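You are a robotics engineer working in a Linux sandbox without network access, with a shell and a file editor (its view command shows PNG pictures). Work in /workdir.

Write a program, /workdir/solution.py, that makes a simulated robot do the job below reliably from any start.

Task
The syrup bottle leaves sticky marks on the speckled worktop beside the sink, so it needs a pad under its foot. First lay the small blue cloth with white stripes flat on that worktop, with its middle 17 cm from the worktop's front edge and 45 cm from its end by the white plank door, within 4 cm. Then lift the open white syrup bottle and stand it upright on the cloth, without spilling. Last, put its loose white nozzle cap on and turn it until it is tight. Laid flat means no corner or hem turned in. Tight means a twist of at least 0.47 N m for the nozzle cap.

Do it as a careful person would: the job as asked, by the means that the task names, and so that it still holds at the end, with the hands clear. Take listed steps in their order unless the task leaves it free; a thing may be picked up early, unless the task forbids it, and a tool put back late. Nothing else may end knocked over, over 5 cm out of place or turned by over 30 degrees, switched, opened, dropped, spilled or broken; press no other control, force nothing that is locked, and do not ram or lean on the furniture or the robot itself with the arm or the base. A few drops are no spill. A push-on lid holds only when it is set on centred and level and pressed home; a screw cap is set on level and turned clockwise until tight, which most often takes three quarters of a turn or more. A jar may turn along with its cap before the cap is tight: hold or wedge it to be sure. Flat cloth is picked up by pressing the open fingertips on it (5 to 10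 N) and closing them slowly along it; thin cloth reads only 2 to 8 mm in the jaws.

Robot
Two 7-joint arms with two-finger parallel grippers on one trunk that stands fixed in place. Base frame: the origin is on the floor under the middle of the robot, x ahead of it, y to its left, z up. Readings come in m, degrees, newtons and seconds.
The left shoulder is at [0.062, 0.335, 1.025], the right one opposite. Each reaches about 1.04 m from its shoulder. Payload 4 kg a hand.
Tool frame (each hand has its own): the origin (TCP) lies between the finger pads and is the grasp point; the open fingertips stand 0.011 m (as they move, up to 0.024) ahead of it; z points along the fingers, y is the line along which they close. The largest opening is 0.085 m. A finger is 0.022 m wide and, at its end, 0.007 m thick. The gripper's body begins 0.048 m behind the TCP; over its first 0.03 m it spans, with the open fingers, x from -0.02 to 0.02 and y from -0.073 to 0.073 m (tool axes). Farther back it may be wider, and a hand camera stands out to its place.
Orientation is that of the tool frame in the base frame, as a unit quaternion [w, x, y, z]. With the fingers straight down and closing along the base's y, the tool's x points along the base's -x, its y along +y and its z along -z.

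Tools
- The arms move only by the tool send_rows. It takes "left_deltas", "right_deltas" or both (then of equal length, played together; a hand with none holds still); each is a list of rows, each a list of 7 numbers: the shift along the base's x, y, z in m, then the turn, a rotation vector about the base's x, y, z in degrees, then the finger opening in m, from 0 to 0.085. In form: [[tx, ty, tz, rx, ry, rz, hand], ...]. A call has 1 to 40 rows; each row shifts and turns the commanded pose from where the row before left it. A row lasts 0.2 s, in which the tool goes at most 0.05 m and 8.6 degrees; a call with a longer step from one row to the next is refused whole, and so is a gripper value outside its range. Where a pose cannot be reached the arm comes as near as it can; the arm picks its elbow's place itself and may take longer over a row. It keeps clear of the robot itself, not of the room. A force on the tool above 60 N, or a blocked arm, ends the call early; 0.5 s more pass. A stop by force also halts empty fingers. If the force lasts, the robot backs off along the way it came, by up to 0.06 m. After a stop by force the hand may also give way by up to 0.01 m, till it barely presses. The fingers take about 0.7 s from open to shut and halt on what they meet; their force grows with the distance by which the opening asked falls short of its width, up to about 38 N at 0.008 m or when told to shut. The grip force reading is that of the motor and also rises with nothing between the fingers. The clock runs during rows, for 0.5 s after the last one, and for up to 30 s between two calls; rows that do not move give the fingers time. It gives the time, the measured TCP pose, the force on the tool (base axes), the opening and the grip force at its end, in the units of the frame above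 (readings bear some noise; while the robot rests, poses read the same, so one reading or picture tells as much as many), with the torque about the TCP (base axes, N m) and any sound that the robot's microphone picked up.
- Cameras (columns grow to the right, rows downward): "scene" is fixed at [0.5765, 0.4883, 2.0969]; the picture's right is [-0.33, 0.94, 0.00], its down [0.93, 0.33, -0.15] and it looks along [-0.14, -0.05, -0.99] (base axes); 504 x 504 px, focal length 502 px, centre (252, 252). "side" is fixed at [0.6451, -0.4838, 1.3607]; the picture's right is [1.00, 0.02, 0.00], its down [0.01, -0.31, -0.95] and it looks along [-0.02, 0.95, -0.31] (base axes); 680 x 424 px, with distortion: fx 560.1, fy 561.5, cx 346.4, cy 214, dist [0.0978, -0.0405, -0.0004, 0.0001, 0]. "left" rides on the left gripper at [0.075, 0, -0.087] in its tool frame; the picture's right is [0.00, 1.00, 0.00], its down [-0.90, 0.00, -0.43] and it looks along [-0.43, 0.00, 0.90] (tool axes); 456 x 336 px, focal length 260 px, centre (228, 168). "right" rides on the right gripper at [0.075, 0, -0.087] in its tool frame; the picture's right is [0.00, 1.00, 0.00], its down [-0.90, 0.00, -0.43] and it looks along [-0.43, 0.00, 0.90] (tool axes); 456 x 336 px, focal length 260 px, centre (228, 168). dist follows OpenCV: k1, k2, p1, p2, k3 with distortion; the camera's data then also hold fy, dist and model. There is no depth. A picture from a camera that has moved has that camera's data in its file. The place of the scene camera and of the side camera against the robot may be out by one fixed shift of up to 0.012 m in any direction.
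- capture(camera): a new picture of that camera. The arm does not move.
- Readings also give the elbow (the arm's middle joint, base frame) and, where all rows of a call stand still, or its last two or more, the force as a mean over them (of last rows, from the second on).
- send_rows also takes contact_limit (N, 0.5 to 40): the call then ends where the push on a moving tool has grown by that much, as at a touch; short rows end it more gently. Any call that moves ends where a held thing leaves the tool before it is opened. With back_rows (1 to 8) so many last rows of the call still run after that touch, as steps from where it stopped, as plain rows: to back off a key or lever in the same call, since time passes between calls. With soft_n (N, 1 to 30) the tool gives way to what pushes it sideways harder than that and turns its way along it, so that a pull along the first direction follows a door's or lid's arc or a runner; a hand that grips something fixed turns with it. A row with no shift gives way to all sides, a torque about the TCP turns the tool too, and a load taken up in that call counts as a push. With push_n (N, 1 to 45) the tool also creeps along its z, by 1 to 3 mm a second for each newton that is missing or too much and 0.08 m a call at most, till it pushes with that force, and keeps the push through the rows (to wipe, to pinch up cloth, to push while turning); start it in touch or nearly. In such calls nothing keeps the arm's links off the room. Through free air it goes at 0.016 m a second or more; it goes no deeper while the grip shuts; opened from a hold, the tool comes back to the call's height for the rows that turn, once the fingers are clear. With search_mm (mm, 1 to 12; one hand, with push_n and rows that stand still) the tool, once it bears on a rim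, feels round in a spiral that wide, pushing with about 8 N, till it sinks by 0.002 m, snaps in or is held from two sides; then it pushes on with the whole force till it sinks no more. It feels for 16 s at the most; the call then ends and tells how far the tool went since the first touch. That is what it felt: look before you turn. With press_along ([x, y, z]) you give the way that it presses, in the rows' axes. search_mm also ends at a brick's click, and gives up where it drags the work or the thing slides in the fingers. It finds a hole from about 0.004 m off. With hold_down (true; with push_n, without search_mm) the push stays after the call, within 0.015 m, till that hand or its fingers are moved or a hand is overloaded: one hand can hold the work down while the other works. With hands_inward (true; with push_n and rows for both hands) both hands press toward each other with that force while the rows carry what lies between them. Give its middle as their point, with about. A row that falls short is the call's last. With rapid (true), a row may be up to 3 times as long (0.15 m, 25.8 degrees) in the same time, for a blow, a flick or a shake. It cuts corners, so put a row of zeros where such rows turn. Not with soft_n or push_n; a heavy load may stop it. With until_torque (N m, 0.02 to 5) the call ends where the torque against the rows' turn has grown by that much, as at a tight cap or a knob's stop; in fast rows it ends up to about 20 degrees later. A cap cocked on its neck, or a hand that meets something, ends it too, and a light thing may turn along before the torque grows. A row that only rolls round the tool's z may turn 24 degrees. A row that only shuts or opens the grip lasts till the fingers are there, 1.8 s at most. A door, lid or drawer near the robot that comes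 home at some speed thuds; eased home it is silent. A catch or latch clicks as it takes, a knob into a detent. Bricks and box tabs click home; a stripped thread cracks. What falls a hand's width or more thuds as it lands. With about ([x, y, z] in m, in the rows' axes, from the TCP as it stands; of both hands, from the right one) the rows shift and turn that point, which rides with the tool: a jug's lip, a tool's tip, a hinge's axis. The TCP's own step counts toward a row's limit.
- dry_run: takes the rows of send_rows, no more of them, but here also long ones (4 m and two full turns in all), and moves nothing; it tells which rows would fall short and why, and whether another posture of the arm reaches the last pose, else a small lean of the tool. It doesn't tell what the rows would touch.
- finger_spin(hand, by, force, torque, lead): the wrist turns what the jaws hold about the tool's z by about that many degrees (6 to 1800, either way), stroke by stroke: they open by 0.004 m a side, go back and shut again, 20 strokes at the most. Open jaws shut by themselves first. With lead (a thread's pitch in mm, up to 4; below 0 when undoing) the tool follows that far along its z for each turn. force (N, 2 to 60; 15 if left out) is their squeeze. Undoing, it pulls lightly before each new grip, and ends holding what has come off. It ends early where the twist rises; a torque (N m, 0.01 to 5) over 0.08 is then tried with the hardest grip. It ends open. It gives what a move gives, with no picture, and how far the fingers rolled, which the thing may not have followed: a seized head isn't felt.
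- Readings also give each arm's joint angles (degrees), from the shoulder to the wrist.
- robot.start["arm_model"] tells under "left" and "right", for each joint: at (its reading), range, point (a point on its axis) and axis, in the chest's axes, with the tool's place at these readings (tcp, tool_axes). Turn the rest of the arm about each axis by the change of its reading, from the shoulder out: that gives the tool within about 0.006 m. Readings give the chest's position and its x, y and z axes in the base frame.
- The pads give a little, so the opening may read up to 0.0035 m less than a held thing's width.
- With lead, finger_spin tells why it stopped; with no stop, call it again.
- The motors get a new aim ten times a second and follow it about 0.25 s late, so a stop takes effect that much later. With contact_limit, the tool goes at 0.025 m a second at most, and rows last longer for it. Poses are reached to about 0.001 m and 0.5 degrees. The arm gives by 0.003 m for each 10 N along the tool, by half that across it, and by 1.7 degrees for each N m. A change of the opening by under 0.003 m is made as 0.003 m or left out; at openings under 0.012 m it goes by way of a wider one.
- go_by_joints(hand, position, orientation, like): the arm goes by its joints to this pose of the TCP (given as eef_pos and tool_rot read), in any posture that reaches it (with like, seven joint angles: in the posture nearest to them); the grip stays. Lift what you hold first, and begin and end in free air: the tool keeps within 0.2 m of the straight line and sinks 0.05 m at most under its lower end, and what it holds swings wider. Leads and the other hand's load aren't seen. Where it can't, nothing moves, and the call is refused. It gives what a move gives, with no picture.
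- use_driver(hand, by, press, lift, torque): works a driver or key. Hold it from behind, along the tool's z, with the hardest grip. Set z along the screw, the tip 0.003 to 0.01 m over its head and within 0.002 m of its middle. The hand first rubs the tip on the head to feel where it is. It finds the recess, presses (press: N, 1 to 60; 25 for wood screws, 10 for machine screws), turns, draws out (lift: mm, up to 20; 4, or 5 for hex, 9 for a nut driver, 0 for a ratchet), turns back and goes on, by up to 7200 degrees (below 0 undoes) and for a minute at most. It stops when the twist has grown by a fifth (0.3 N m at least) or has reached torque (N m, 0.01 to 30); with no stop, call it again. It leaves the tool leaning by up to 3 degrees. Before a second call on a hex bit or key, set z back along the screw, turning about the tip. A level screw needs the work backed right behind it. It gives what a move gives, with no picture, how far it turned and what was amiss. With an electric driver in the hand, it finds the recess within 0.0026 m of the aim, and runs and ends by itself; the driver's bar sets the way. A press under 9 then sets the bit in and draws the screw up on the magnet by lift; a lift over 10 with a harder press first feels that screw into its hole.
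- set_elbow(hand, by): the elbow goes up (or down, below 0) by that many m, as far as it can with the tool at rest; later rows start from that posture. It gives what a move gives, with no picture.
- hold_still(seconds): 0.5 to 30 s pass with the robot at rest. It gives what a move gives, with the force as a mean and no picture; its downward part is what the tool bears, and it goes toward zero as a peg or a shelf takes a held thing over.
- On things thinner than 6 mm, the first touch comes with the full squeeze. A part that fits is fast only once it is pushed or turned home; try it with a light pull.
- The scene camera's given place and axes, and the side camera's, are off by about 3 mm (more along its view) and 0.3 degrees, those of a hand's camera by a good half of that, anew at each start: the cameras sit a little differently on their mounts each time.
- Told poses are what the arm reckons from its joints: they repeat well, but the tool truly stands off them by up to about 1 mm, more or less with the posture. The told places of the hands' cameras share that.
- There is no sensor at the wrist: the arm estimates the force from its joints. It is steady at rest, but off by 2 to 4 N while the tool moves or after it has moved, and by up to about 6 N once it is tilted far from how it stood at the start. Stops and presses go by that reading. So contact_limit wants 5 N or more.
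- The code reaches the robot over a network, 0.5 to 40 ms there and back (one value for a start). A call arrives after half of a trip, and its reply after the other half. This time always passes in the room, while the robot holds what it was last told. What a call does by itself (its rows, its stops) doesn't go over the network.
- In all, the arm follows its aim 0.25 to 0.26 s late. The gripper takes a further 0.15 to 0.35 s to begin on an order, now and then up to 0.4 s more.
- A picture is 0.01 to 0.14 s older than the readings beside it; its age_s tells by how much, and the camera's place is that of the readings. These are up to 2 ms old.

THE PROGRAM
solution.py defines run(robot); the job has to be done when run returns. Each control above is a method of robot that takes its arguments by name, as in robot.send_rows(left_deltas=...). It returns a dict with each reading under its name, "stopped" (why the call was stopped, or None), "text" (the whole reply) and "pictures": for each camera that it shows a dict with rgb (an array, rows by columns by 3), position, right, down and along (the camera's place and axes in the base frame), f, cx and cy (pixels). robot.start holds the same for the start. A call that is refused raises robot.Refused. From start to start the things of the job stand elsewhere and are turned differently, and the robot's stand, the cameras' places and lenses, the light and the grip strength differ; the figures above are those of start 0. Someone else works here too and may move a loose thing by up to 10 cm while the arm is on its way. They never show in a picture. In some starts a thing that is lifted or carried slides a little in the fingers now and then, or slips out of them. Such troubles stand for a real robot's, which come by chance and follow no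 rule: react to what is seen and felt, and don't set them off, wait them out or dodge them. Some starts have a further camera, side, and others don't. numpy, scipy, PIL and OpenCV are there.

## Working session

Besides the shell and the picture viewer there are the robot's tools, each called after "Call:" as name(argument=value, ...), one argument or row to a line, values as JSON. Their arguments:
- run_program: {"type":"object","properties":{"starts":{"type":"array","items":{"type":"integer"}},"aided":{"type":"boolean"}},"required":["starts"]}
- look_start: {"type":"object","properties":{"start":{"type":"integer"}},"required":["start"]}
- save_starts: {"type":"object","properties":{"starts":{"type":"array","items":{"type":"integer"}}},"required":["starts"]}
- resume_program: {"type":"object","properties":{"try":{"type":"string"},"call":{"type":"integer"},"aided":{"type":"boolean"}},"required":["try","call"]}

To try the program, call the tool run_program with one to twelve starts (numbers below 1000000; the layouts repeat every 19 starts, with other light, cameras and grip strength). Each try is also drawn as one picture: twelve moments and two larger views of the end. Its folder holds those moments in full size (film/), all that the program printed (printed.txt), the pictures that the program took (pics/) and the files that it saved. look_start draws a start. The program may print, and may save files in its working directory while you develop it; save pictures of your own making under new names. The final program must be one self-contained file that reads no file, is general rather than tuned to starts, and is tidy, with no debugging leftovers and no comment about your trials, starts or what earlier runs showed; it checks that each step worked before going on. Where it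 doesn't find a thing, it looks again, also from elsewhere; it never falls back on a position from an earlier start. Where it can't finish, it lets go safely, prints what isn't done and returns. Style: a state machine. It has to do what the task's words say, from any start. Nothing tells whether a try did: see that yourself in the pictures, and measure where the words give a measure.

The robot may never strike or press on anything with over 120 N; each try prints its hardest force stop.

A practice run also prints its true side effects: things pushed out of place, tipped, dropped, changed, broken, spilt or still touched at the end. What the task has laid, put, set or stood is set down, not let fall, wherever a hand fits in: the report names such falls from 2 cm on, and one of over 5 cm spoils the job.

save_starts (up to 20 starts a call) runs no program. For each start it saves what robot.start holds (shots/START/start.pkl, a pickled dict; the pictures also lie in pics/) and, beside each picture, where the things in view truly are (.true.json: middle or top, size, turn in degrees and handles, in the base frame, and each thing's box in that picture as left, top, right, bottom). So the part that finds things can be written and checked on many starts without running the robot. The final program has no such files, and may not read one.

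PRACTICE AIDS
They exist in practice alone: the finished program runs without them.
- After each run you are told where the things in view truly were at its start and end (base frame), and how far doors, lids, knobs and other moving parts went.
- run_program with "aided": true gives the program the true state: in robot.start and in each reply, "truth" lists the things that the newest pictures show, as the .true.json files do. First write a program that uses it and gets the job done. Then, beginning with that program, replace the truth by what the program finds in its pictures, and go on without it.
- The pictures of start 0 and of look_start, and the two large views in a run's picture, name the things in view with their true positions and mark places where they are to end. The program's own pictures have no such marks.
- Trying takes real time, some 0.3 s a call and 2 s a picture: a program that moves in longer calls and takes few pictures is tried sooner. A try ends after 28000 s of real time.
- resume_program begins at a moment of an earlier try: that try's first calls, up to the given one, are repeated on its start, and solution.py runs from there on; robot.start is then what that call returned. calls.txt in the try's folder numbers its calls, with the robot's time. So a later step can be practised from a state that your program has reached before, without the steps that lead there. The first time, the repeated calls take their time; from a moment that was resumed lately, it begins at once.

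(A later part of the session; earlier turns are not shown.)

View /tmp/m_scene_0.png

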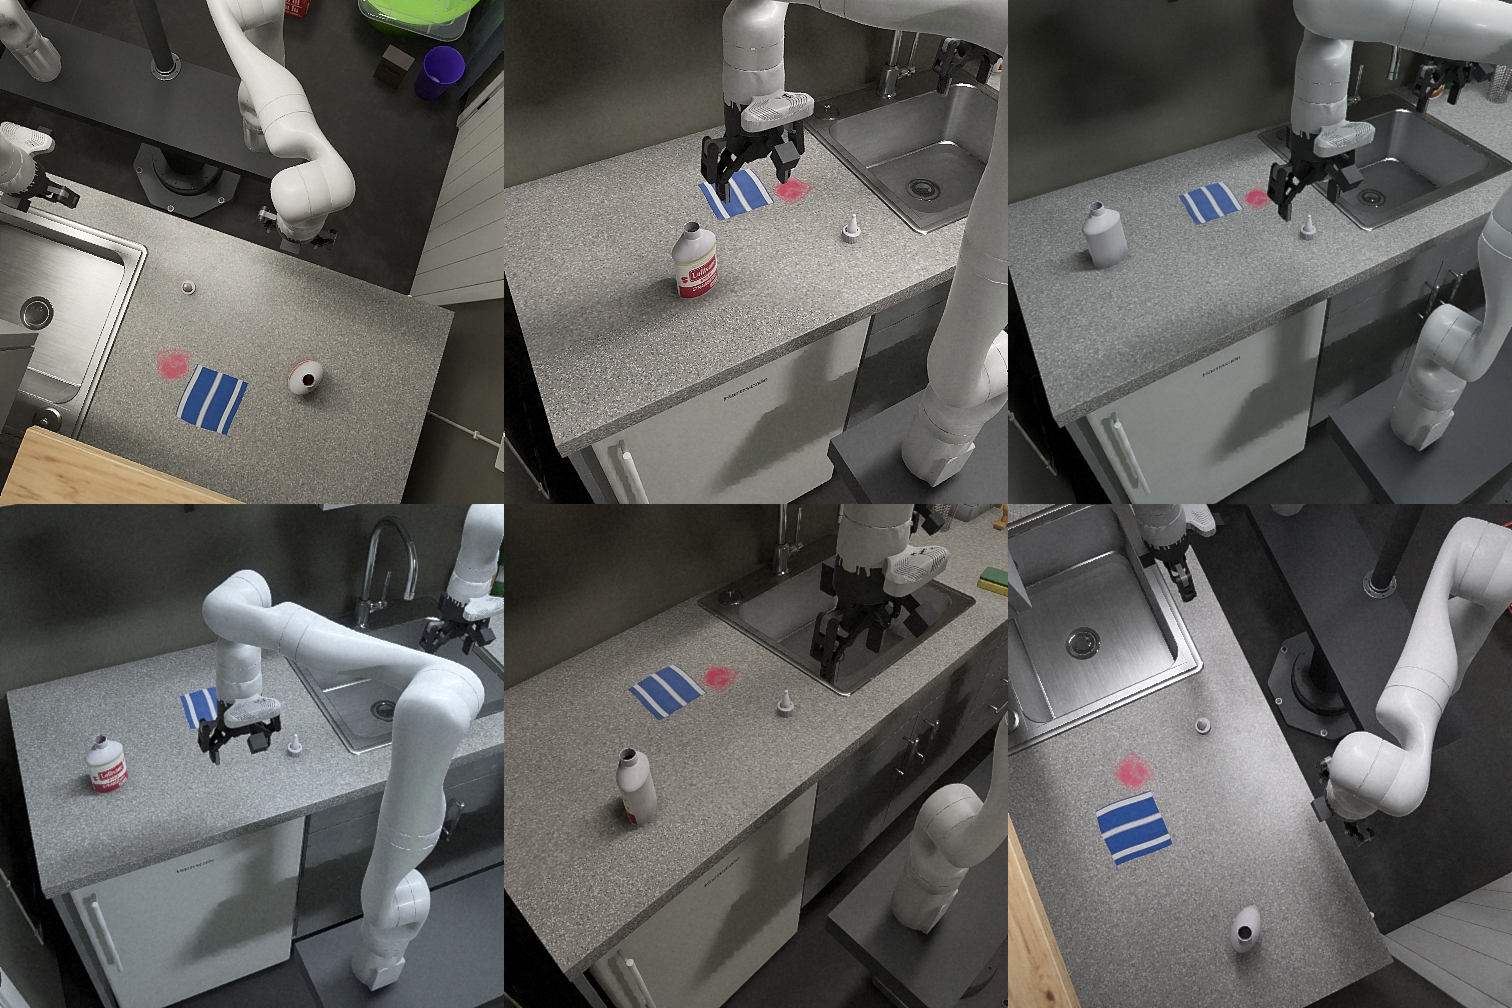

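View /tmp/m_scene_1.png

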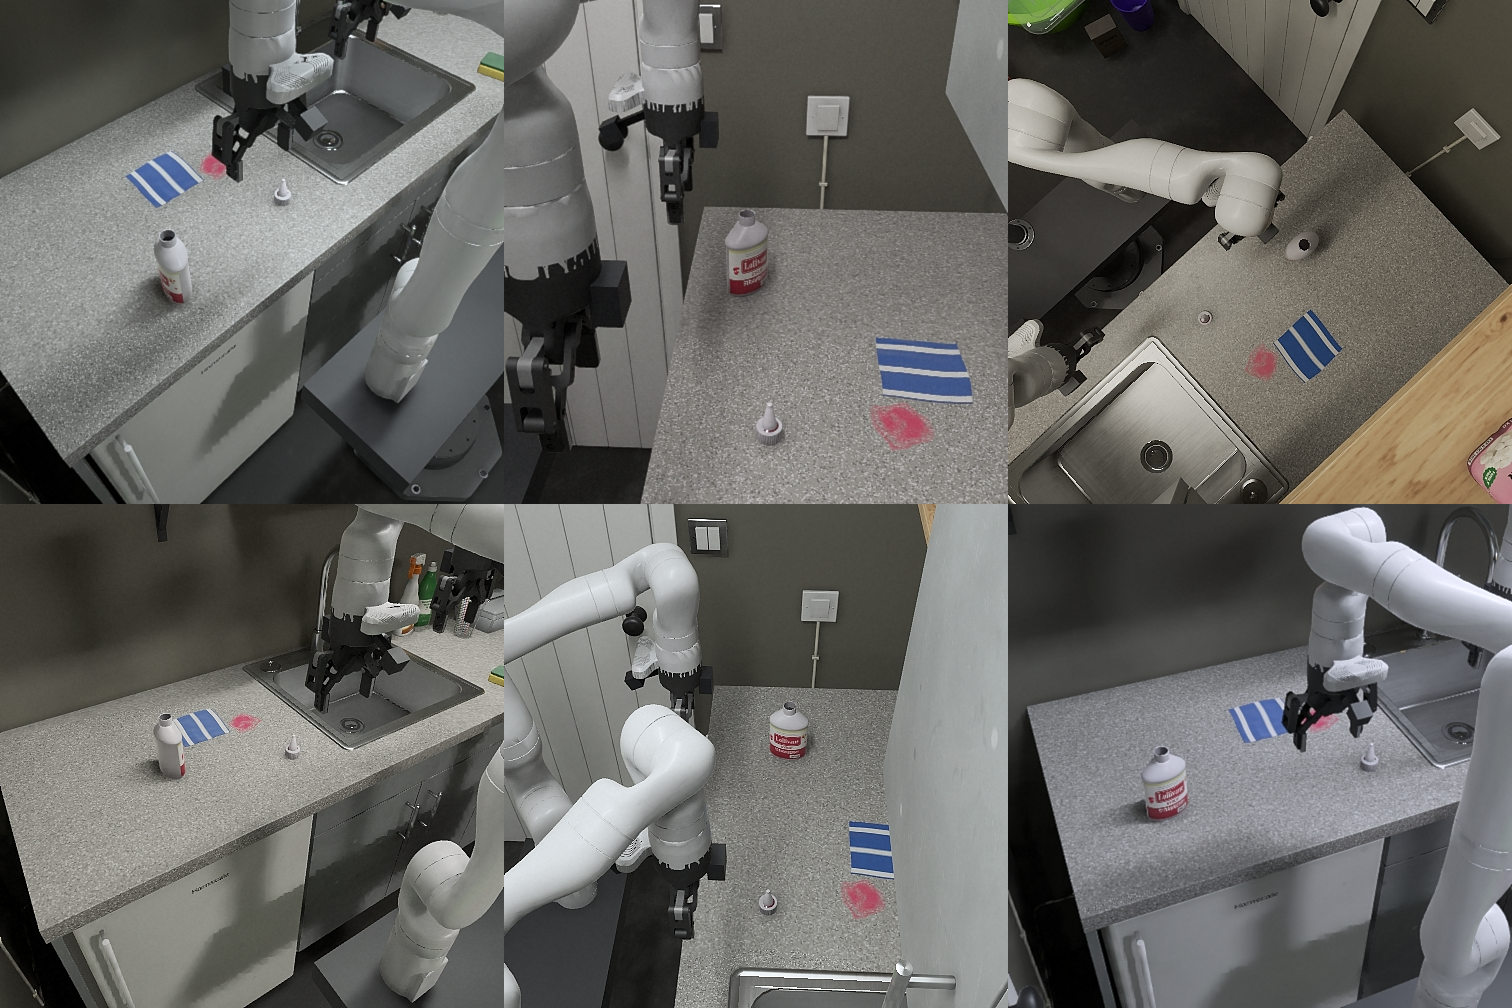

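View /tmp/m_scene_2.png

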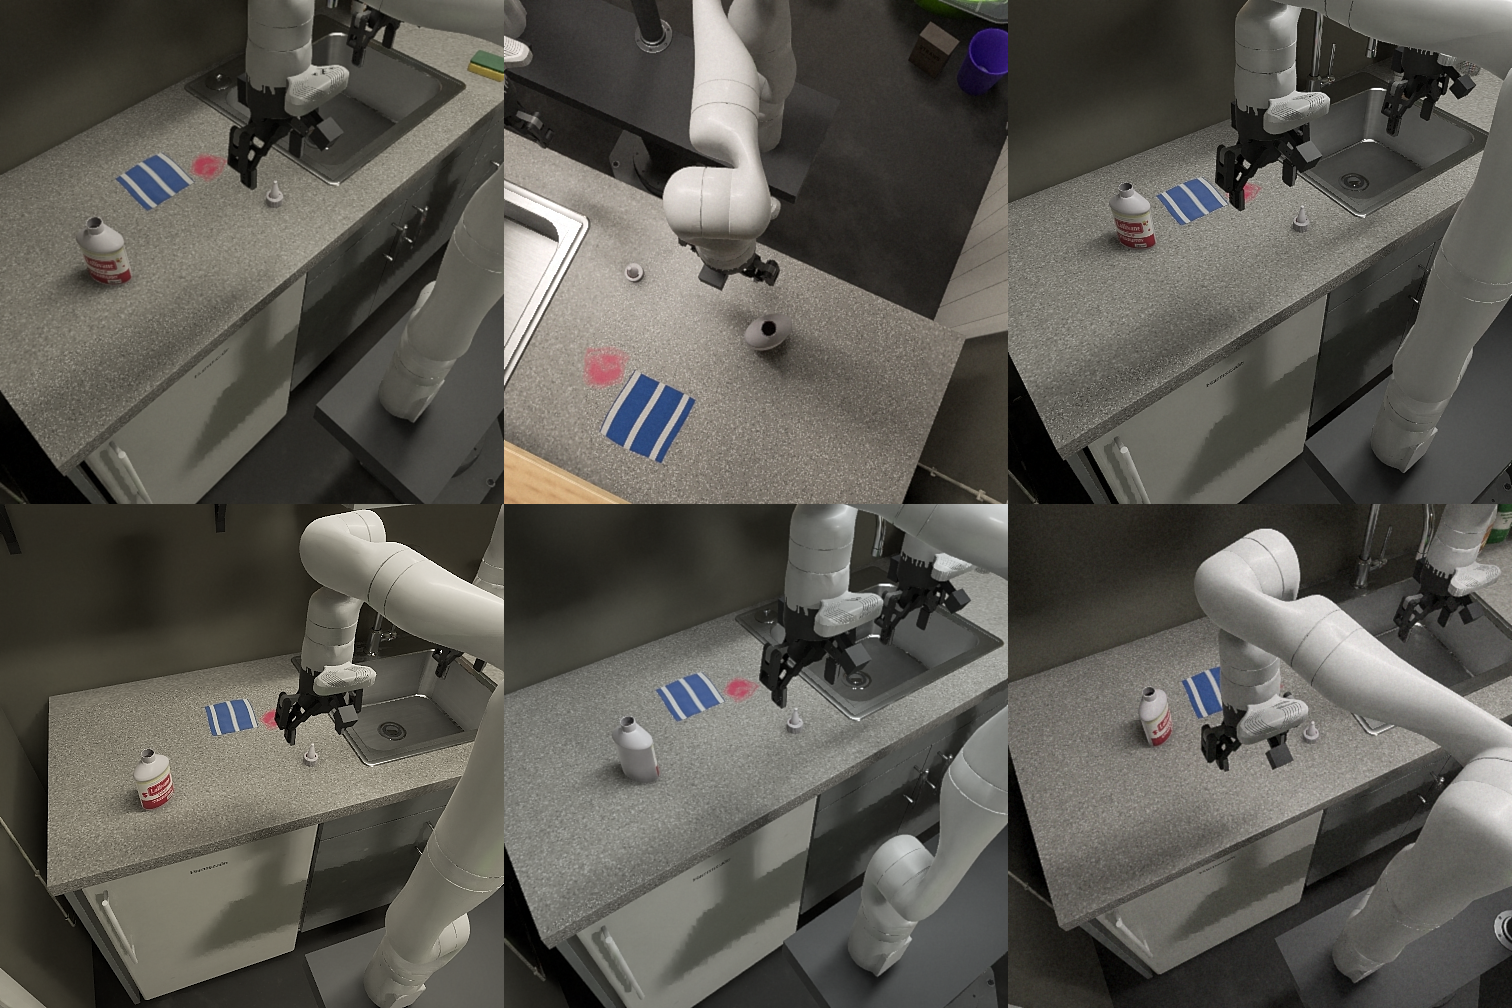

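View /tmp/m_left_0.png

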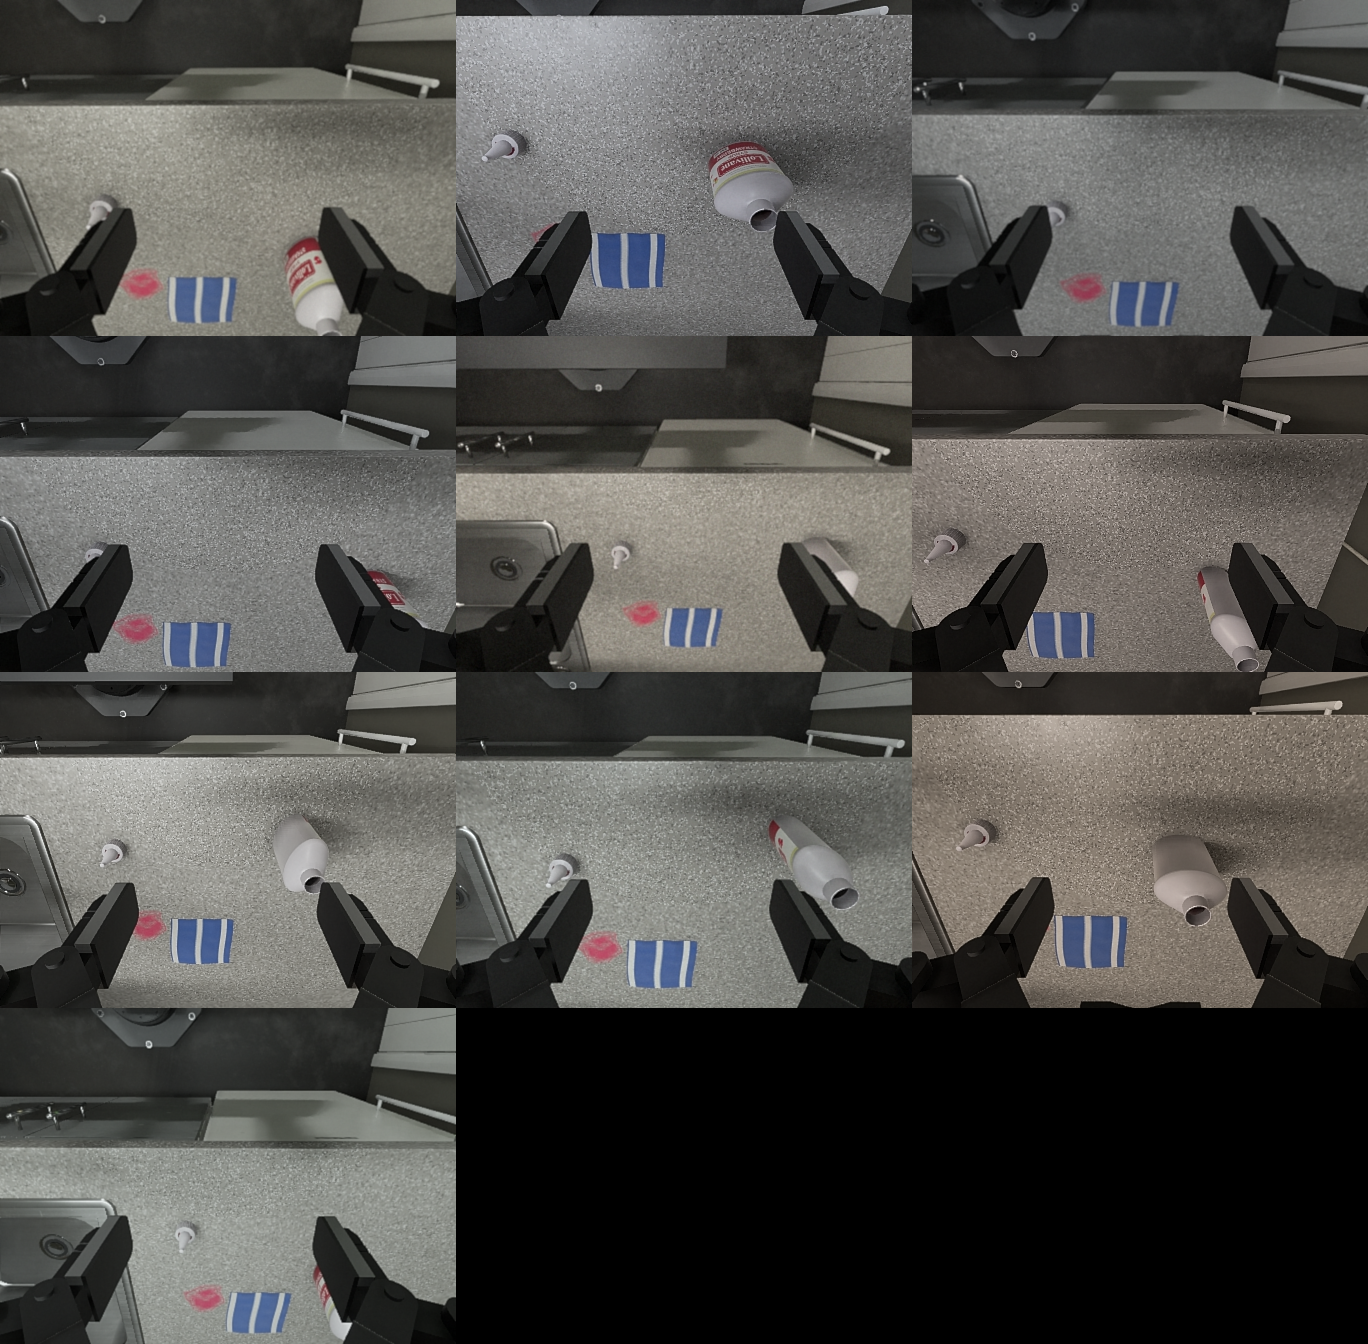

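View /tmp/m_side_0.png

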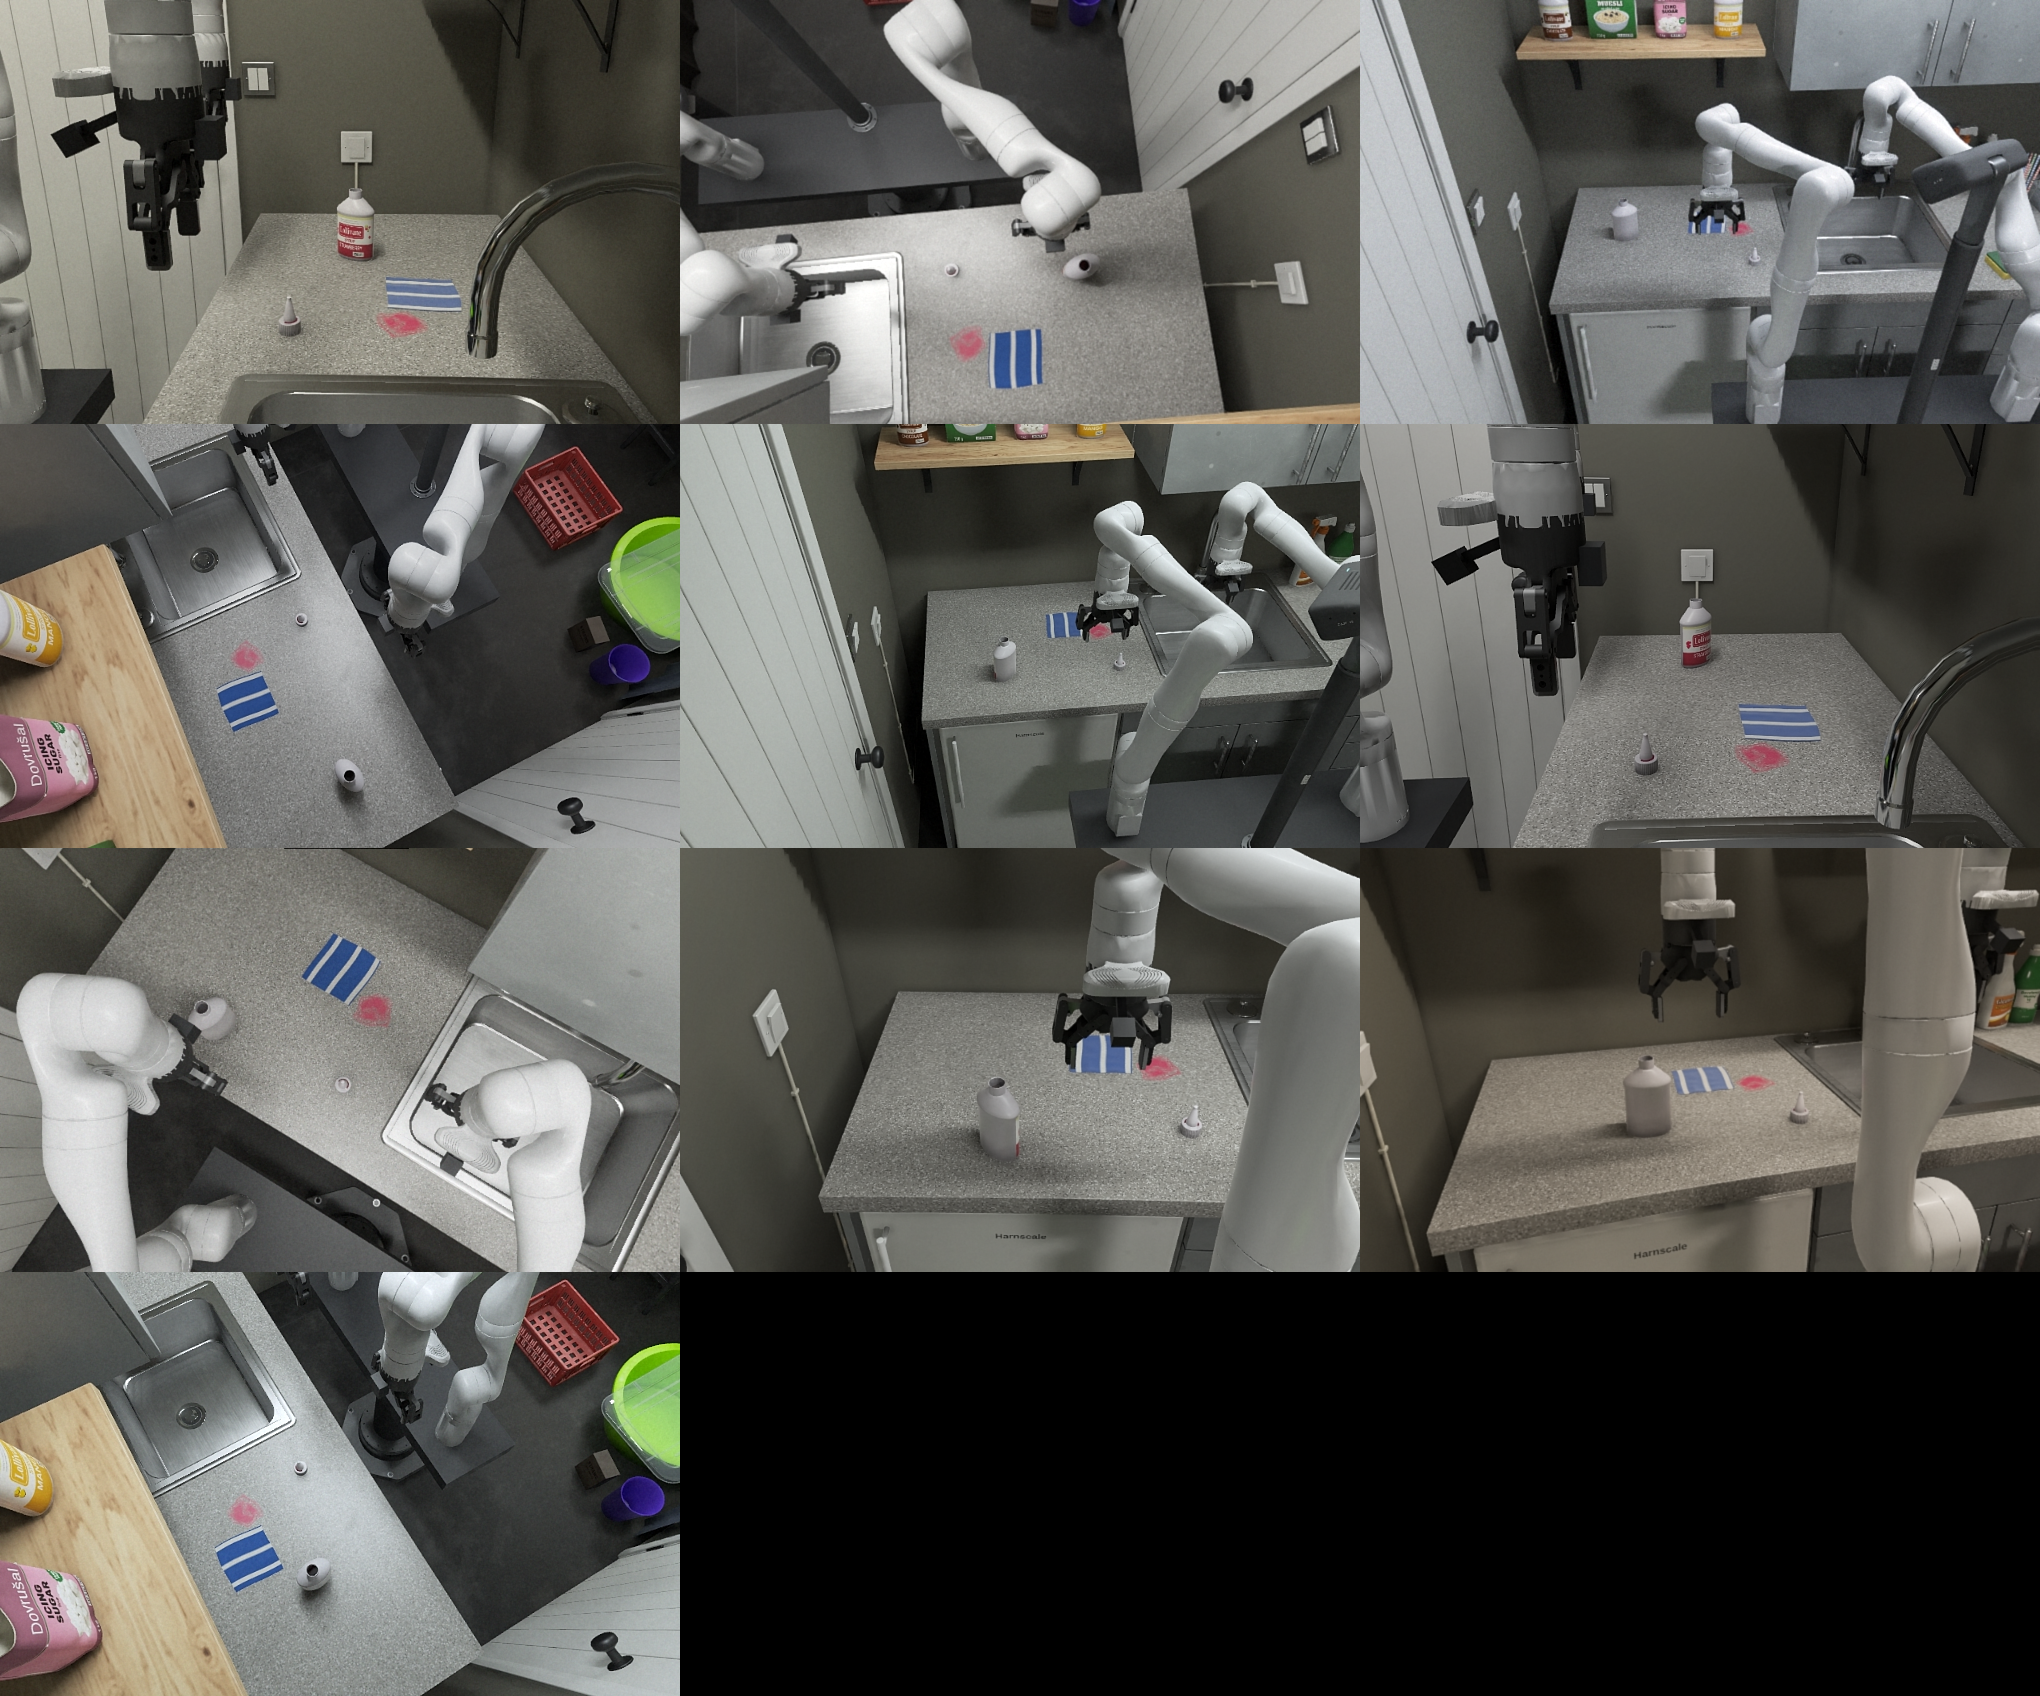

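```bash
mkdir -p /workdir/dev && cd /workdir/dev && cat > lib0.py <<'EOF'
import numpy as np, pickle
from scipy.spatial.transform import Rotation as Rot
np.set_printoptions(precision=4, suppress=True, linewidth=160)
DOWN = np.diag([-1.0, 1.0, -1.0])
def rz(d): return Rot.from_euler('z', d, degrees=True).as_matrix()
def ry(d): return Rot.from_euler('y', d, degrees=True).as_matrix()
def rx(d): return Rot.from_euler('x', d, degrees=True).as_matrix()
def down(yaw=0, pitch=0): return rz(yaw) @ ry(pitch) @ DOWN
def quat(R):
    x,y,z,w = Rot.from_matrix(R).as_quat(); return [float(w),float(x),float(y),float(z)]
class B:
    def __init__(s, robot):
        s.r = robot; s.last = robot.start; s.grip = {'left':0.085,'right':0.085}; s.truth={}; s.n=0
        s.upd(robot.start)
        for h in ('left','right'):
            if s.last[h+'_grasp_force']>5: s.grip[h]=0.0
    def upd(s, rep):
        if 'left_eef_pos' in rep: s.last = rep
        t = rep.get('truth')
        if t:
            if isinstance(t, dict): t = t.get('things', [])
            for x in t: s.truth[x['name']] = x
        return rep
    def pos(s,h): return np.array(s.last[h+'_eef_pos'])
    def rot(s,h):
        w,x,y,z = s.last[h+'_tool_rot']; return Rot.from_quat([x,y,z,w]).as_matrix()
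    def show(s,tag,h='left'):
        l=s.last
        print(f"{tag}: t={l['time_s']} p={l[h+'_eef_pos']} q={l[h+'_tool_rot']} F={l[h+'_force']} T={l[h+'_ft_torque']} w={l[h+'_gripper_width']} g={l[h+'_grasp_force']} J={l[h+'_joint angles']} stop={l.get('stopped')}")
    def rows(s,h,rows,**kw):
        rows=[[float(v) for v in r] for r in rows]
        s.grip[h]=rows[-1][6]
        return s.upd(s.r.send_rows(**{h+'_deltas':rows},**kw))
    def plan(s,h,p=None,R=None,grip=None,step=0.04,astep=8):
        d = np.zeros(3) if p is None else np.array(p)-s.pos(h)
        w = np.zeros(3) if R is None else Rot.from_matrix(R@s.rot(h).T).as_rotvec(degrees=True)
        n = max(1,int(np.ceil(max(np.linalg.norm(d)/step, np.linalg.norm(w)/astep))))
        g = s.grip[h] if grip is None else grip
        return [[*(d/n),*(w/n),g] for _ in range(n)]
    def move(s,h,p=None,R=None,grip=None,step=0.04,astep=8,**kw):
        rows=s.plan(h,p,R,grip,step,astep)
        for i in range(0,len(rows),40):
            rep=s.rows(h,rows[i:i+40],**kw)
            if rep['stopped']: break
        return rep
    def fingers(s,h,g,n=1,**kw):
        return s.rows(h,[[0,0,0,0,0,0,g]]*n,**kw)
    def cap(s,cam):
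        rep=s.upd(s.r.capture(camera=cam)); return rep['pictures'][cam]
EOF
cat > e1.py <<'EOF'
def run(robot):
    b=B(robot)
    print(type(robot.start['truth']), list(b.truth))
    cl=np.array(b.truth['dish cloth']['centre']); bo=np.array(b.truth['syrup bottle']['centre']); ca=np.array(b.truth['nozzle cap']['centre'])
    rep=b.move('left',[bo[0],bo[1],1.15],down(0)); print(rep['text']); print(list(rep), list(rep['pictures']))
    rep=b.r.capture(camera='left'); print(rep['text']); print(list(rep))
    b.move('left',[bo[0],bo[1],1.09],down(0)); b.cap('left'); b.show('over bottle')
    b.move('left',[bo[0],bo[1],1.15],down(0))
    b.move('left',[ca[0],ca[1],1.15],down(0))
    b.move('left',[ca[0],ca[1],1.0],down(0)); b.cap('left'); b.show('over cap')
    b.move('left',[ca[0],ca[1],1.1],down(0))
    b.move('left',[cl[0]-0.04,cl[1],1.05],down(0)); b.cap('left'); b.show('over cloth')
    b.move('left',[cl[0]-0.04,cl[1],0.94],down(0)); b.show('near')
    rep=b.move('left',[cl[0]-0.04,cl[1],0.91],step=0.004,contact_limit=5); print(rep['text'])
    rep=b.rows('left',[[0,0,0,0,0,0,0.085]]*3,push_n=4); b.show('push')
    rep=b.rows('left',[[-0.01,0.001,0,0,0,0,0.085]]*19,push_n=4); print(rep['text'])
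    b.cap('left')
    b.move('left',b.pos('left')+[0,0,0.03],step=0.01)
    b.move('left',b.pos('left')+[0.04,0,0.12]); b.cap('left'); b.cap('scene'); print(b.truth['dish cloth'])
EOF
cat lib0.py e1.py > ../solution.py
```

```text
(no output)
```

Call:
run_program(
  starts=[0],
  aided=true,
)

```text
start 0: the program ran to its end; ended at 25 s after 20 calls; force stops 0; side effects: none; picture: runs/002_start0/film.png
truly, at the start (base frame, m): dish cloth middle [0.753, 0.447, 0.911], its own corners [[0.691, 0.515, 0.913], [0.688, 0.39, 0.912], [0.813, 0.382, 0.911], [0.815, 0.507, 0.912]], 100% lying open; left counter worktop top [0.688, 0.568, 0.91], turned -90.0 degrees; syrup bottle middle [0.631, 0.625, 0.983], turned -29.0 degrees; nozzle cap middle [0.53, 0.31, 0.94], turned 90.0 degrees; tap spout middle [0.85, -0.079, 1.182], turned to 0.0 degrees (shut 0.0, open 60.0)
truly, at the end (base frame, m): dish cloth middle [0.565, 0.466, 0.911], its own corners [[0.502, 0.534, 0.913], [0.5, 0.409, 0.912], [0.624, 0.401, 0.911], [0.627, 0.526, 0.912]], 100% lying open; left counter worktop top [0.688, 0.568, 0.91], turned -90.0 degrees; syrup bottle middle [0.631, 0.625, 0.983], turned -29.0 degrees; nozzle cap middle [0.53, 0.31, 0.94], turned 90.0 degrees; tap spout middle [0.85, -0.079, 1.182], turned to 0.0 degrees (shut 0.0, open 60.0)
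truly, parts that move: tap spout turns from 0 (shut) to 60 (open) degrees: 0 at the start, 0 to 0 on the way, 0 at the end; fridge switch rocker turns from -7 (shut) to 7 (open) degrees: 7 at the start, 7 to 7 on the way, 7 at the end
F=[0.9, -0.8, -2.7] T=[-0.03, 0.12, 0.09] w=0.0851 g=0.1 J=[-9.2, 61.3, 23.2, 2.9, -22.7, 115.9, -169.7] stop=None
near: t=15.1 p=[0.7132, 0.4469, 0.9413] q=[0.0, -0.001, 1.0, 0.002] F=[2.2, -0.8, -1.1] T=[-0.04, 0.33, 0.09] w=0.0851 g=0.1 J=[-3.9, 56.5, 22.5, 36.2, -18.4, 89.5, -163.1] stop=None
time_s: 17.0
left_eef_pos: [0.713, 0.4469, 0.9231]
left_tool_rot: [0.0, -0.001, 1.0, 0.002]
left_force: [0.2, -1.6, -1.7]
left_ft_torque: [0.19, 0.09, 0.21]
left_gripper_width: 0.0851
left_grasp_force: 0.2
left_joint angles: [-3.5, 56.7, 22.5, 39.0, -18.5, 86.6, -162.6]
left_elbow: [0.4121, 0.3579, 1.254]
right_eef_pos: [0.4585, 0.0336, 1.1672]
right_tool_rot: [0.0, 0.0, 1.0, 0.0]
right_force: [-0.8, -0.1, -0.2]
right_ft_torque: [0.09, -0.12, -0.08]
right_gripper_width: 0.0851
right_grasp_force: 0.0
right_joint angles: [42.2, 35.6, 0.0, 34.0, 0.0, 110.4, 137.8]
right_elbow: [0.2451, -0.1689, 1.3669]
left joints allow a turn about the tool's z of: [360.0, -20.0]
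chest position: [0.0001, 0.0001, 1.0249]
chest axes: [[1.0, 0.0, 0.0], [0.0, 1.0, 0.0], [0.0, 0.0, 1.0]]
stopped in row 7 (left hand): the force on the tool changed by as much as was asked; the commanded pose now lies on the row's line, as far along as the tool got
push: t=18.1 p=[0.7133, 0.4467, 0.9226] q=[0.002, 0.0, 1.0, 0.001] F=[-1.0, -1.9, 4.6] T=[0.09, 0.14, 0.19] w=0.0856 g=0.6 J=[-3.6, 56.6, 22.4, 39.4, -18.6, 86.1, -162.5] stop=None
time_s: 22.4
left_eef_pos: [0.5241, 0.4662, 0.9227]
left_tool_rot: [0.003, -0.002, 1.0, 0.0]
left_force: [3.2, -1.1, 4.0]
left_ft_torque: [-0.03, 0.38, 0.12]
left_gripper_width: 0.0851
left_grasp_force: 0.4
left_joint angles: [-0.3, 31.1, 25.2, 90.7, -14.6, 61.2, -150.8]
left_elbow: [0.2802, 0.3371, 1.3842]
right_eef_pos: [0.4585, 0.0335, 1.1672]
right_tool_rot: [0.0, 0.0, 1.0, 0.0]
right_force: [-0.8, -0.1, -0.3]
right_ft_torque: [0.08, -0.12, -0.09]
right_gripper_width: 0.0851
right_grasp_force: 0.1
right_joint angles: [42.2, 35.6, 0.0, 33.9, 0.0, 110.4, 137.8]
right_elbow: [0.2451, -0.1689, 1.3669]
left joints allow a turn about the tool's z of: [360.0, -60.0]
chest position: [0.0, 0.0, 1.0249]
chest axes: [[1.0, 0.0, 0.0001], [0.0, 1.0, 0.0001], [-0.0001, -0.0001, 1.0]]
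{'name': 'dish cloth', 'centre': [0.565, 0.466, 0.911], 'corners': [[0.5, 0.409, 0.912], [0.624, 0.401, 0.911], [0.627, 0.526, 0.912], [0.502, 0.534, 0.913]], 'top_z': 0.913, 'own_corners': [[0.502, 0.534, 0.913], [0.5, 0.409, 0.912], [0.624, 0.401, 0.911], [0.627, 0.526, 0.912]], 'lies_open': 1.0}
```

```bash
cd /workdir/runs/002_start0; ls . pics; cat calls.txt | cut -c1-150; grep -v '^right\|^chest\|^left_[efgjt]' printed.txt | head -40 | cut -c1-600; python3 -c "
from PIL import Image
import glob
fs=sorted(glob.glob('pics/*_left.png'))[1:]
print(fs)
ims=[Image.open(f) for f in fs]
w,h=ims[0].size
M=Image.new('RGB',(w*3,h*((len(ims)+2)//3)))
for i,im in enumerate(ims): M.paste(im,((i%3)*w,(i//3)*h))
M.save('/tmp/m.png')"
```

```text
.:
calls.txt
film
film.png
pics
printed.txt
solution.py

pics:
000_left.json
000_left.png
000_right.json
000_right.png
000_scene.json
000_scene.png
000_side.json
000_side.png
002_left.json
002_left.png
004_left.json
004_left.png
009_left.json
009_left.png
013_left.json
013_left.png
019_left.json
019_left.png
022_left.json
022_left.png
023_scene.json
023_scene.png
1 2.6 s send_rows
2 2.6 s capture
3 4.1 s send_rows
4 4.1 s capture
5 4.8 s send_rows
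6 8.0 s send_rows
7 9.3 s send_rows
8 9.3 s capture
9 10.4 s send_rows
10 13.6 s send_rows
11 13.6 s capture
12 15.1 s send_rows
13 17.0 s send_rows
14 18.1 s send_rows
15 22.4 s send_rows
16 22.4 s capture
17 23.7 s send_rows
18 25.2 s send_rows
19 25.2 s capture
20 25.2 s capture
<class 'list'> ['dish cloth', 'left counter worktop', 'syrup bottle', 'nozzle cap', 'tap spout']
time_s: 2.6
left hand out of reach, approached as far as the arm can: row 7 (row 7: joint 6 at its end (1 is at the shoulder); short by 0.029 m and 0.0 degrees)
left joints allow a turn about the tool's z of: [330.0, -30.0]
['stopped', 'text', 'time_s', 'left_eef_pos', 'left_tool_rot', 'left_force', 'left_ft_torque', 'left_gripper_width', 'left_grasp_force', 'left_joint angles', 'left_elbow', 'left hand out of reach, approached as far as the arm can', 'right_eef_pos', 'right_tool_rot', 'right_force', 'right_ft_torque', 'right_gripper_width', 'right_grasp_force', 'right_joint angles', 'right_elbow', "left joints allow a turn about the tool's z of", 'chest position', 'chest axes', 'truth', 'pictures'] []
taken
['stopped', 'text', 'taken', 'truth', 'pictures']
over bottle: t=4.1 p=[0.6067, 0.6136, 1.1149] q=[0.001, -0.001, 1.0, 0.001] F=[0.8, -1.5, -1.7] T=[0.11, 0.01, 0.12] w=0.0851 g=0.0 J=[-27.5, 53.8, 0.8, 7.4, -0.7, 118.7, -152.5] stop=None
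over cap: t=9.3 p=[0.5308, 0.3099, 1.0007] q=[-0.003, 0.004, 1.0, 0.0] F=[0.1, -0.5, -2.5] T=[0.05, 0.05, 0.12] w=0.0851 g=0.0 J=[17.2, 25.0, 22.7, 84.4, -9.8, 72.8, -173.1] stop=None
over cloth: t=13.6 p=[0.7056, 0.4402, 1.051] q=[0.002, -0.001, 1.0, -0.001] F=[0.9, -0.8, -2.7] T=[-0.03, 0.12, 0.09] w=0.0851 g=0.1 J=[-9.2, 61.3, 23.2, 2.9, -22.7, 115.9, -169.7] stop=None
near: t=15.1 p=[0.7132, 0.4469, 0.9413] q=[0.0, -0.001, 1.0, 0.002] F=[2.2, -0.8, -1.1] T=[-0.04, 0.33, 0.09] w=0.0851 g=0.1 J=[-3.9, 56.5, 22.5, 36.2, -18.4, 89.5, -163.1] stop=None
time_s: 17.0
left joints allow a turn about the tool's z of: [360.0, -20.0]
stopped in row 7 (left hand): the force on the tool changed by as much as was asked; the commanded pose now lies on the row's line, as far along as the tool got
push: t=18.1 p=[0.7133, 0.4467, 0.9226] q=[0.002, 0.0, 1.0, 0.001] F=[-1.0, -1.9, 4.6] T=[0.09, 0.14, 0.19] w=0.0856 g=0.6 J=[-3.6, 56.6, 22.4, 39.4, -18.6, 86.1, -162.5] stop=None
time_s: 22.4
left joints allow a turn about the tool's z of: [360.0, -60.0]
{'name': 'dish cloth', 'centre': [0.565, 0.466, 0.911], 'corners': [[0.5, 0.409, 0.912], [0.624, 0.401, 0.911], [0.627, 0.526, 0.912], [0.502, 0.534, 0.913]], 'top_z': 0.913, 'own_corners': [[0.502, 0.534, 0.913], [0.5, 0.409, 0.912], [0.624, 0.401, 0.911], [0.627, 0.526, 0.912]], 'lies_open': 1.0}
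['pics/002_left.png', 'pics/004_left.png', 'pics/009_left.png', 'pics/013_left.png', 'pics/019_left.png', 'pics/022_left.png']
```

View /tmp/m.png

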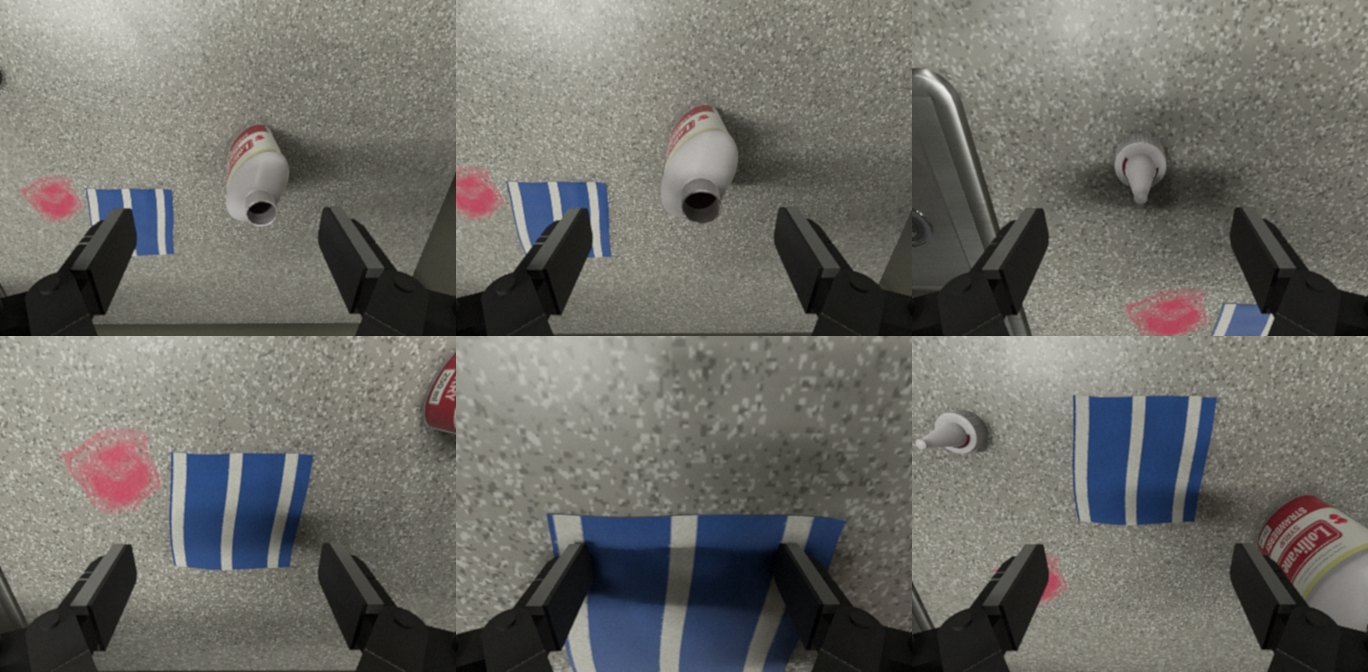

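```bash
cd /workdir/dev && cat > e2.py <<'EOF'
def run(robot):
    b=B(robot)
    cl=np.array(b.truth['dish cloth']['centre']); bo=np.array(b.truth['syrup bottle']['centre']); ca=np.array(b.truth['nozzle cap']['centre'])
    def side(target,az,dist,z):
        R=down(az,-64.5); u=np.array([np.cos(np.radians(az)),np.sin(np.radians(az)),0])
        cam=np.array([target[0],target[1],z])-u*dist
        p=cam-R@np.array([0.075,0,-0.087])
        b.move('left',[p[0],p[1],1.13],R); b.move('left',p,R); b.cap('left'); b.show('side'); b.move('left',[p[0],p[1],1.13],R)
    side(bo,61,0.19,1.02)
    side(bo,-29+0,0.19,1.02) if 0 else None
    side(bo,20,0.19,1.02)
    side(ca,30,0.12,0.955)
    b.move('left',[0.5,0.45,1.13],down(0))
    # pinch
    b.move('left',[cl[0]-0.045,cl[1],1.0],down(0))
    b.move('left',[cl[0]-0.045,cl[1],0.945],down(0),grip=0.04)
    b.move('left',[cl[0]-0.045,cl[1],0.92],step=0.004,contact_limit=5); b.show('touch')
    b.rows('left',[[0,0,0,0,0,0,0.04]]*3,push_n=7); b.show('push')
    b.rows('left',[[0,0,0,0,0,0,g] for g in np.linspace(0.036,0,10)],push_n=7); b.show('pinch'); b.cap('left')
    b.move('left',b.pos('left')+[0,0,0.05],step=0.01);b.cap('side'); print(b.truth['dish cloth'])
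    b.move('left',b.pos('left')+[-0.03,0,0.08],step=0.01);b.cap('side'); b.show('up'); print(b.truth['dish cloth'])
    b.move('left',[0.62,0.466,1.03],step=0.01)
    b.move('left',[0.53,0.466,0.95],step=0.01);b.cap('side'); print(b.truth['dish cloth'])
    b.move('left',[0.51,0.466,0.938],step=0.01)
    b.rows('left',[[0,0,0,0,0,0,g] for g in np.linspace(0.004,0.05,10)]); b.cap('side'); print(b.truth['dish cloth'])
    b.move('left',b.pos('left')+[0.04,0,0.12]); b.cap('left'); b.cap('side'); print(b.truth['dish cloth'])
EOF
cat lib0.py e2.py > ../solution.py
cat > mont.py <<'EOF'
import sys,glob
from PIL import Image
# usage: mont.py out cols scale files...
out,cols,scale=sys.argv[1],int(sys.argv[2]),float(sys.argv[3]); fs=sys.argv[4:]
ims=[Image.open(f).convert('RGB') for f in fs]
ims=[i.resize((int(i.width*scale),int(i.height*scale)),Image.LANCZOS) for i in ims]
w=max(i.width for i in ims);h=max(i.height for i in ims)
M=Image.new('RGB',(w*cols,h*((len(ims)+cols-1)//cols)))
for i,im in enumerate(ims): M.paste(im,((i%cols)*w,(i//cols)*h))
M.save(out)
EOF
```

```text
(no output)
```

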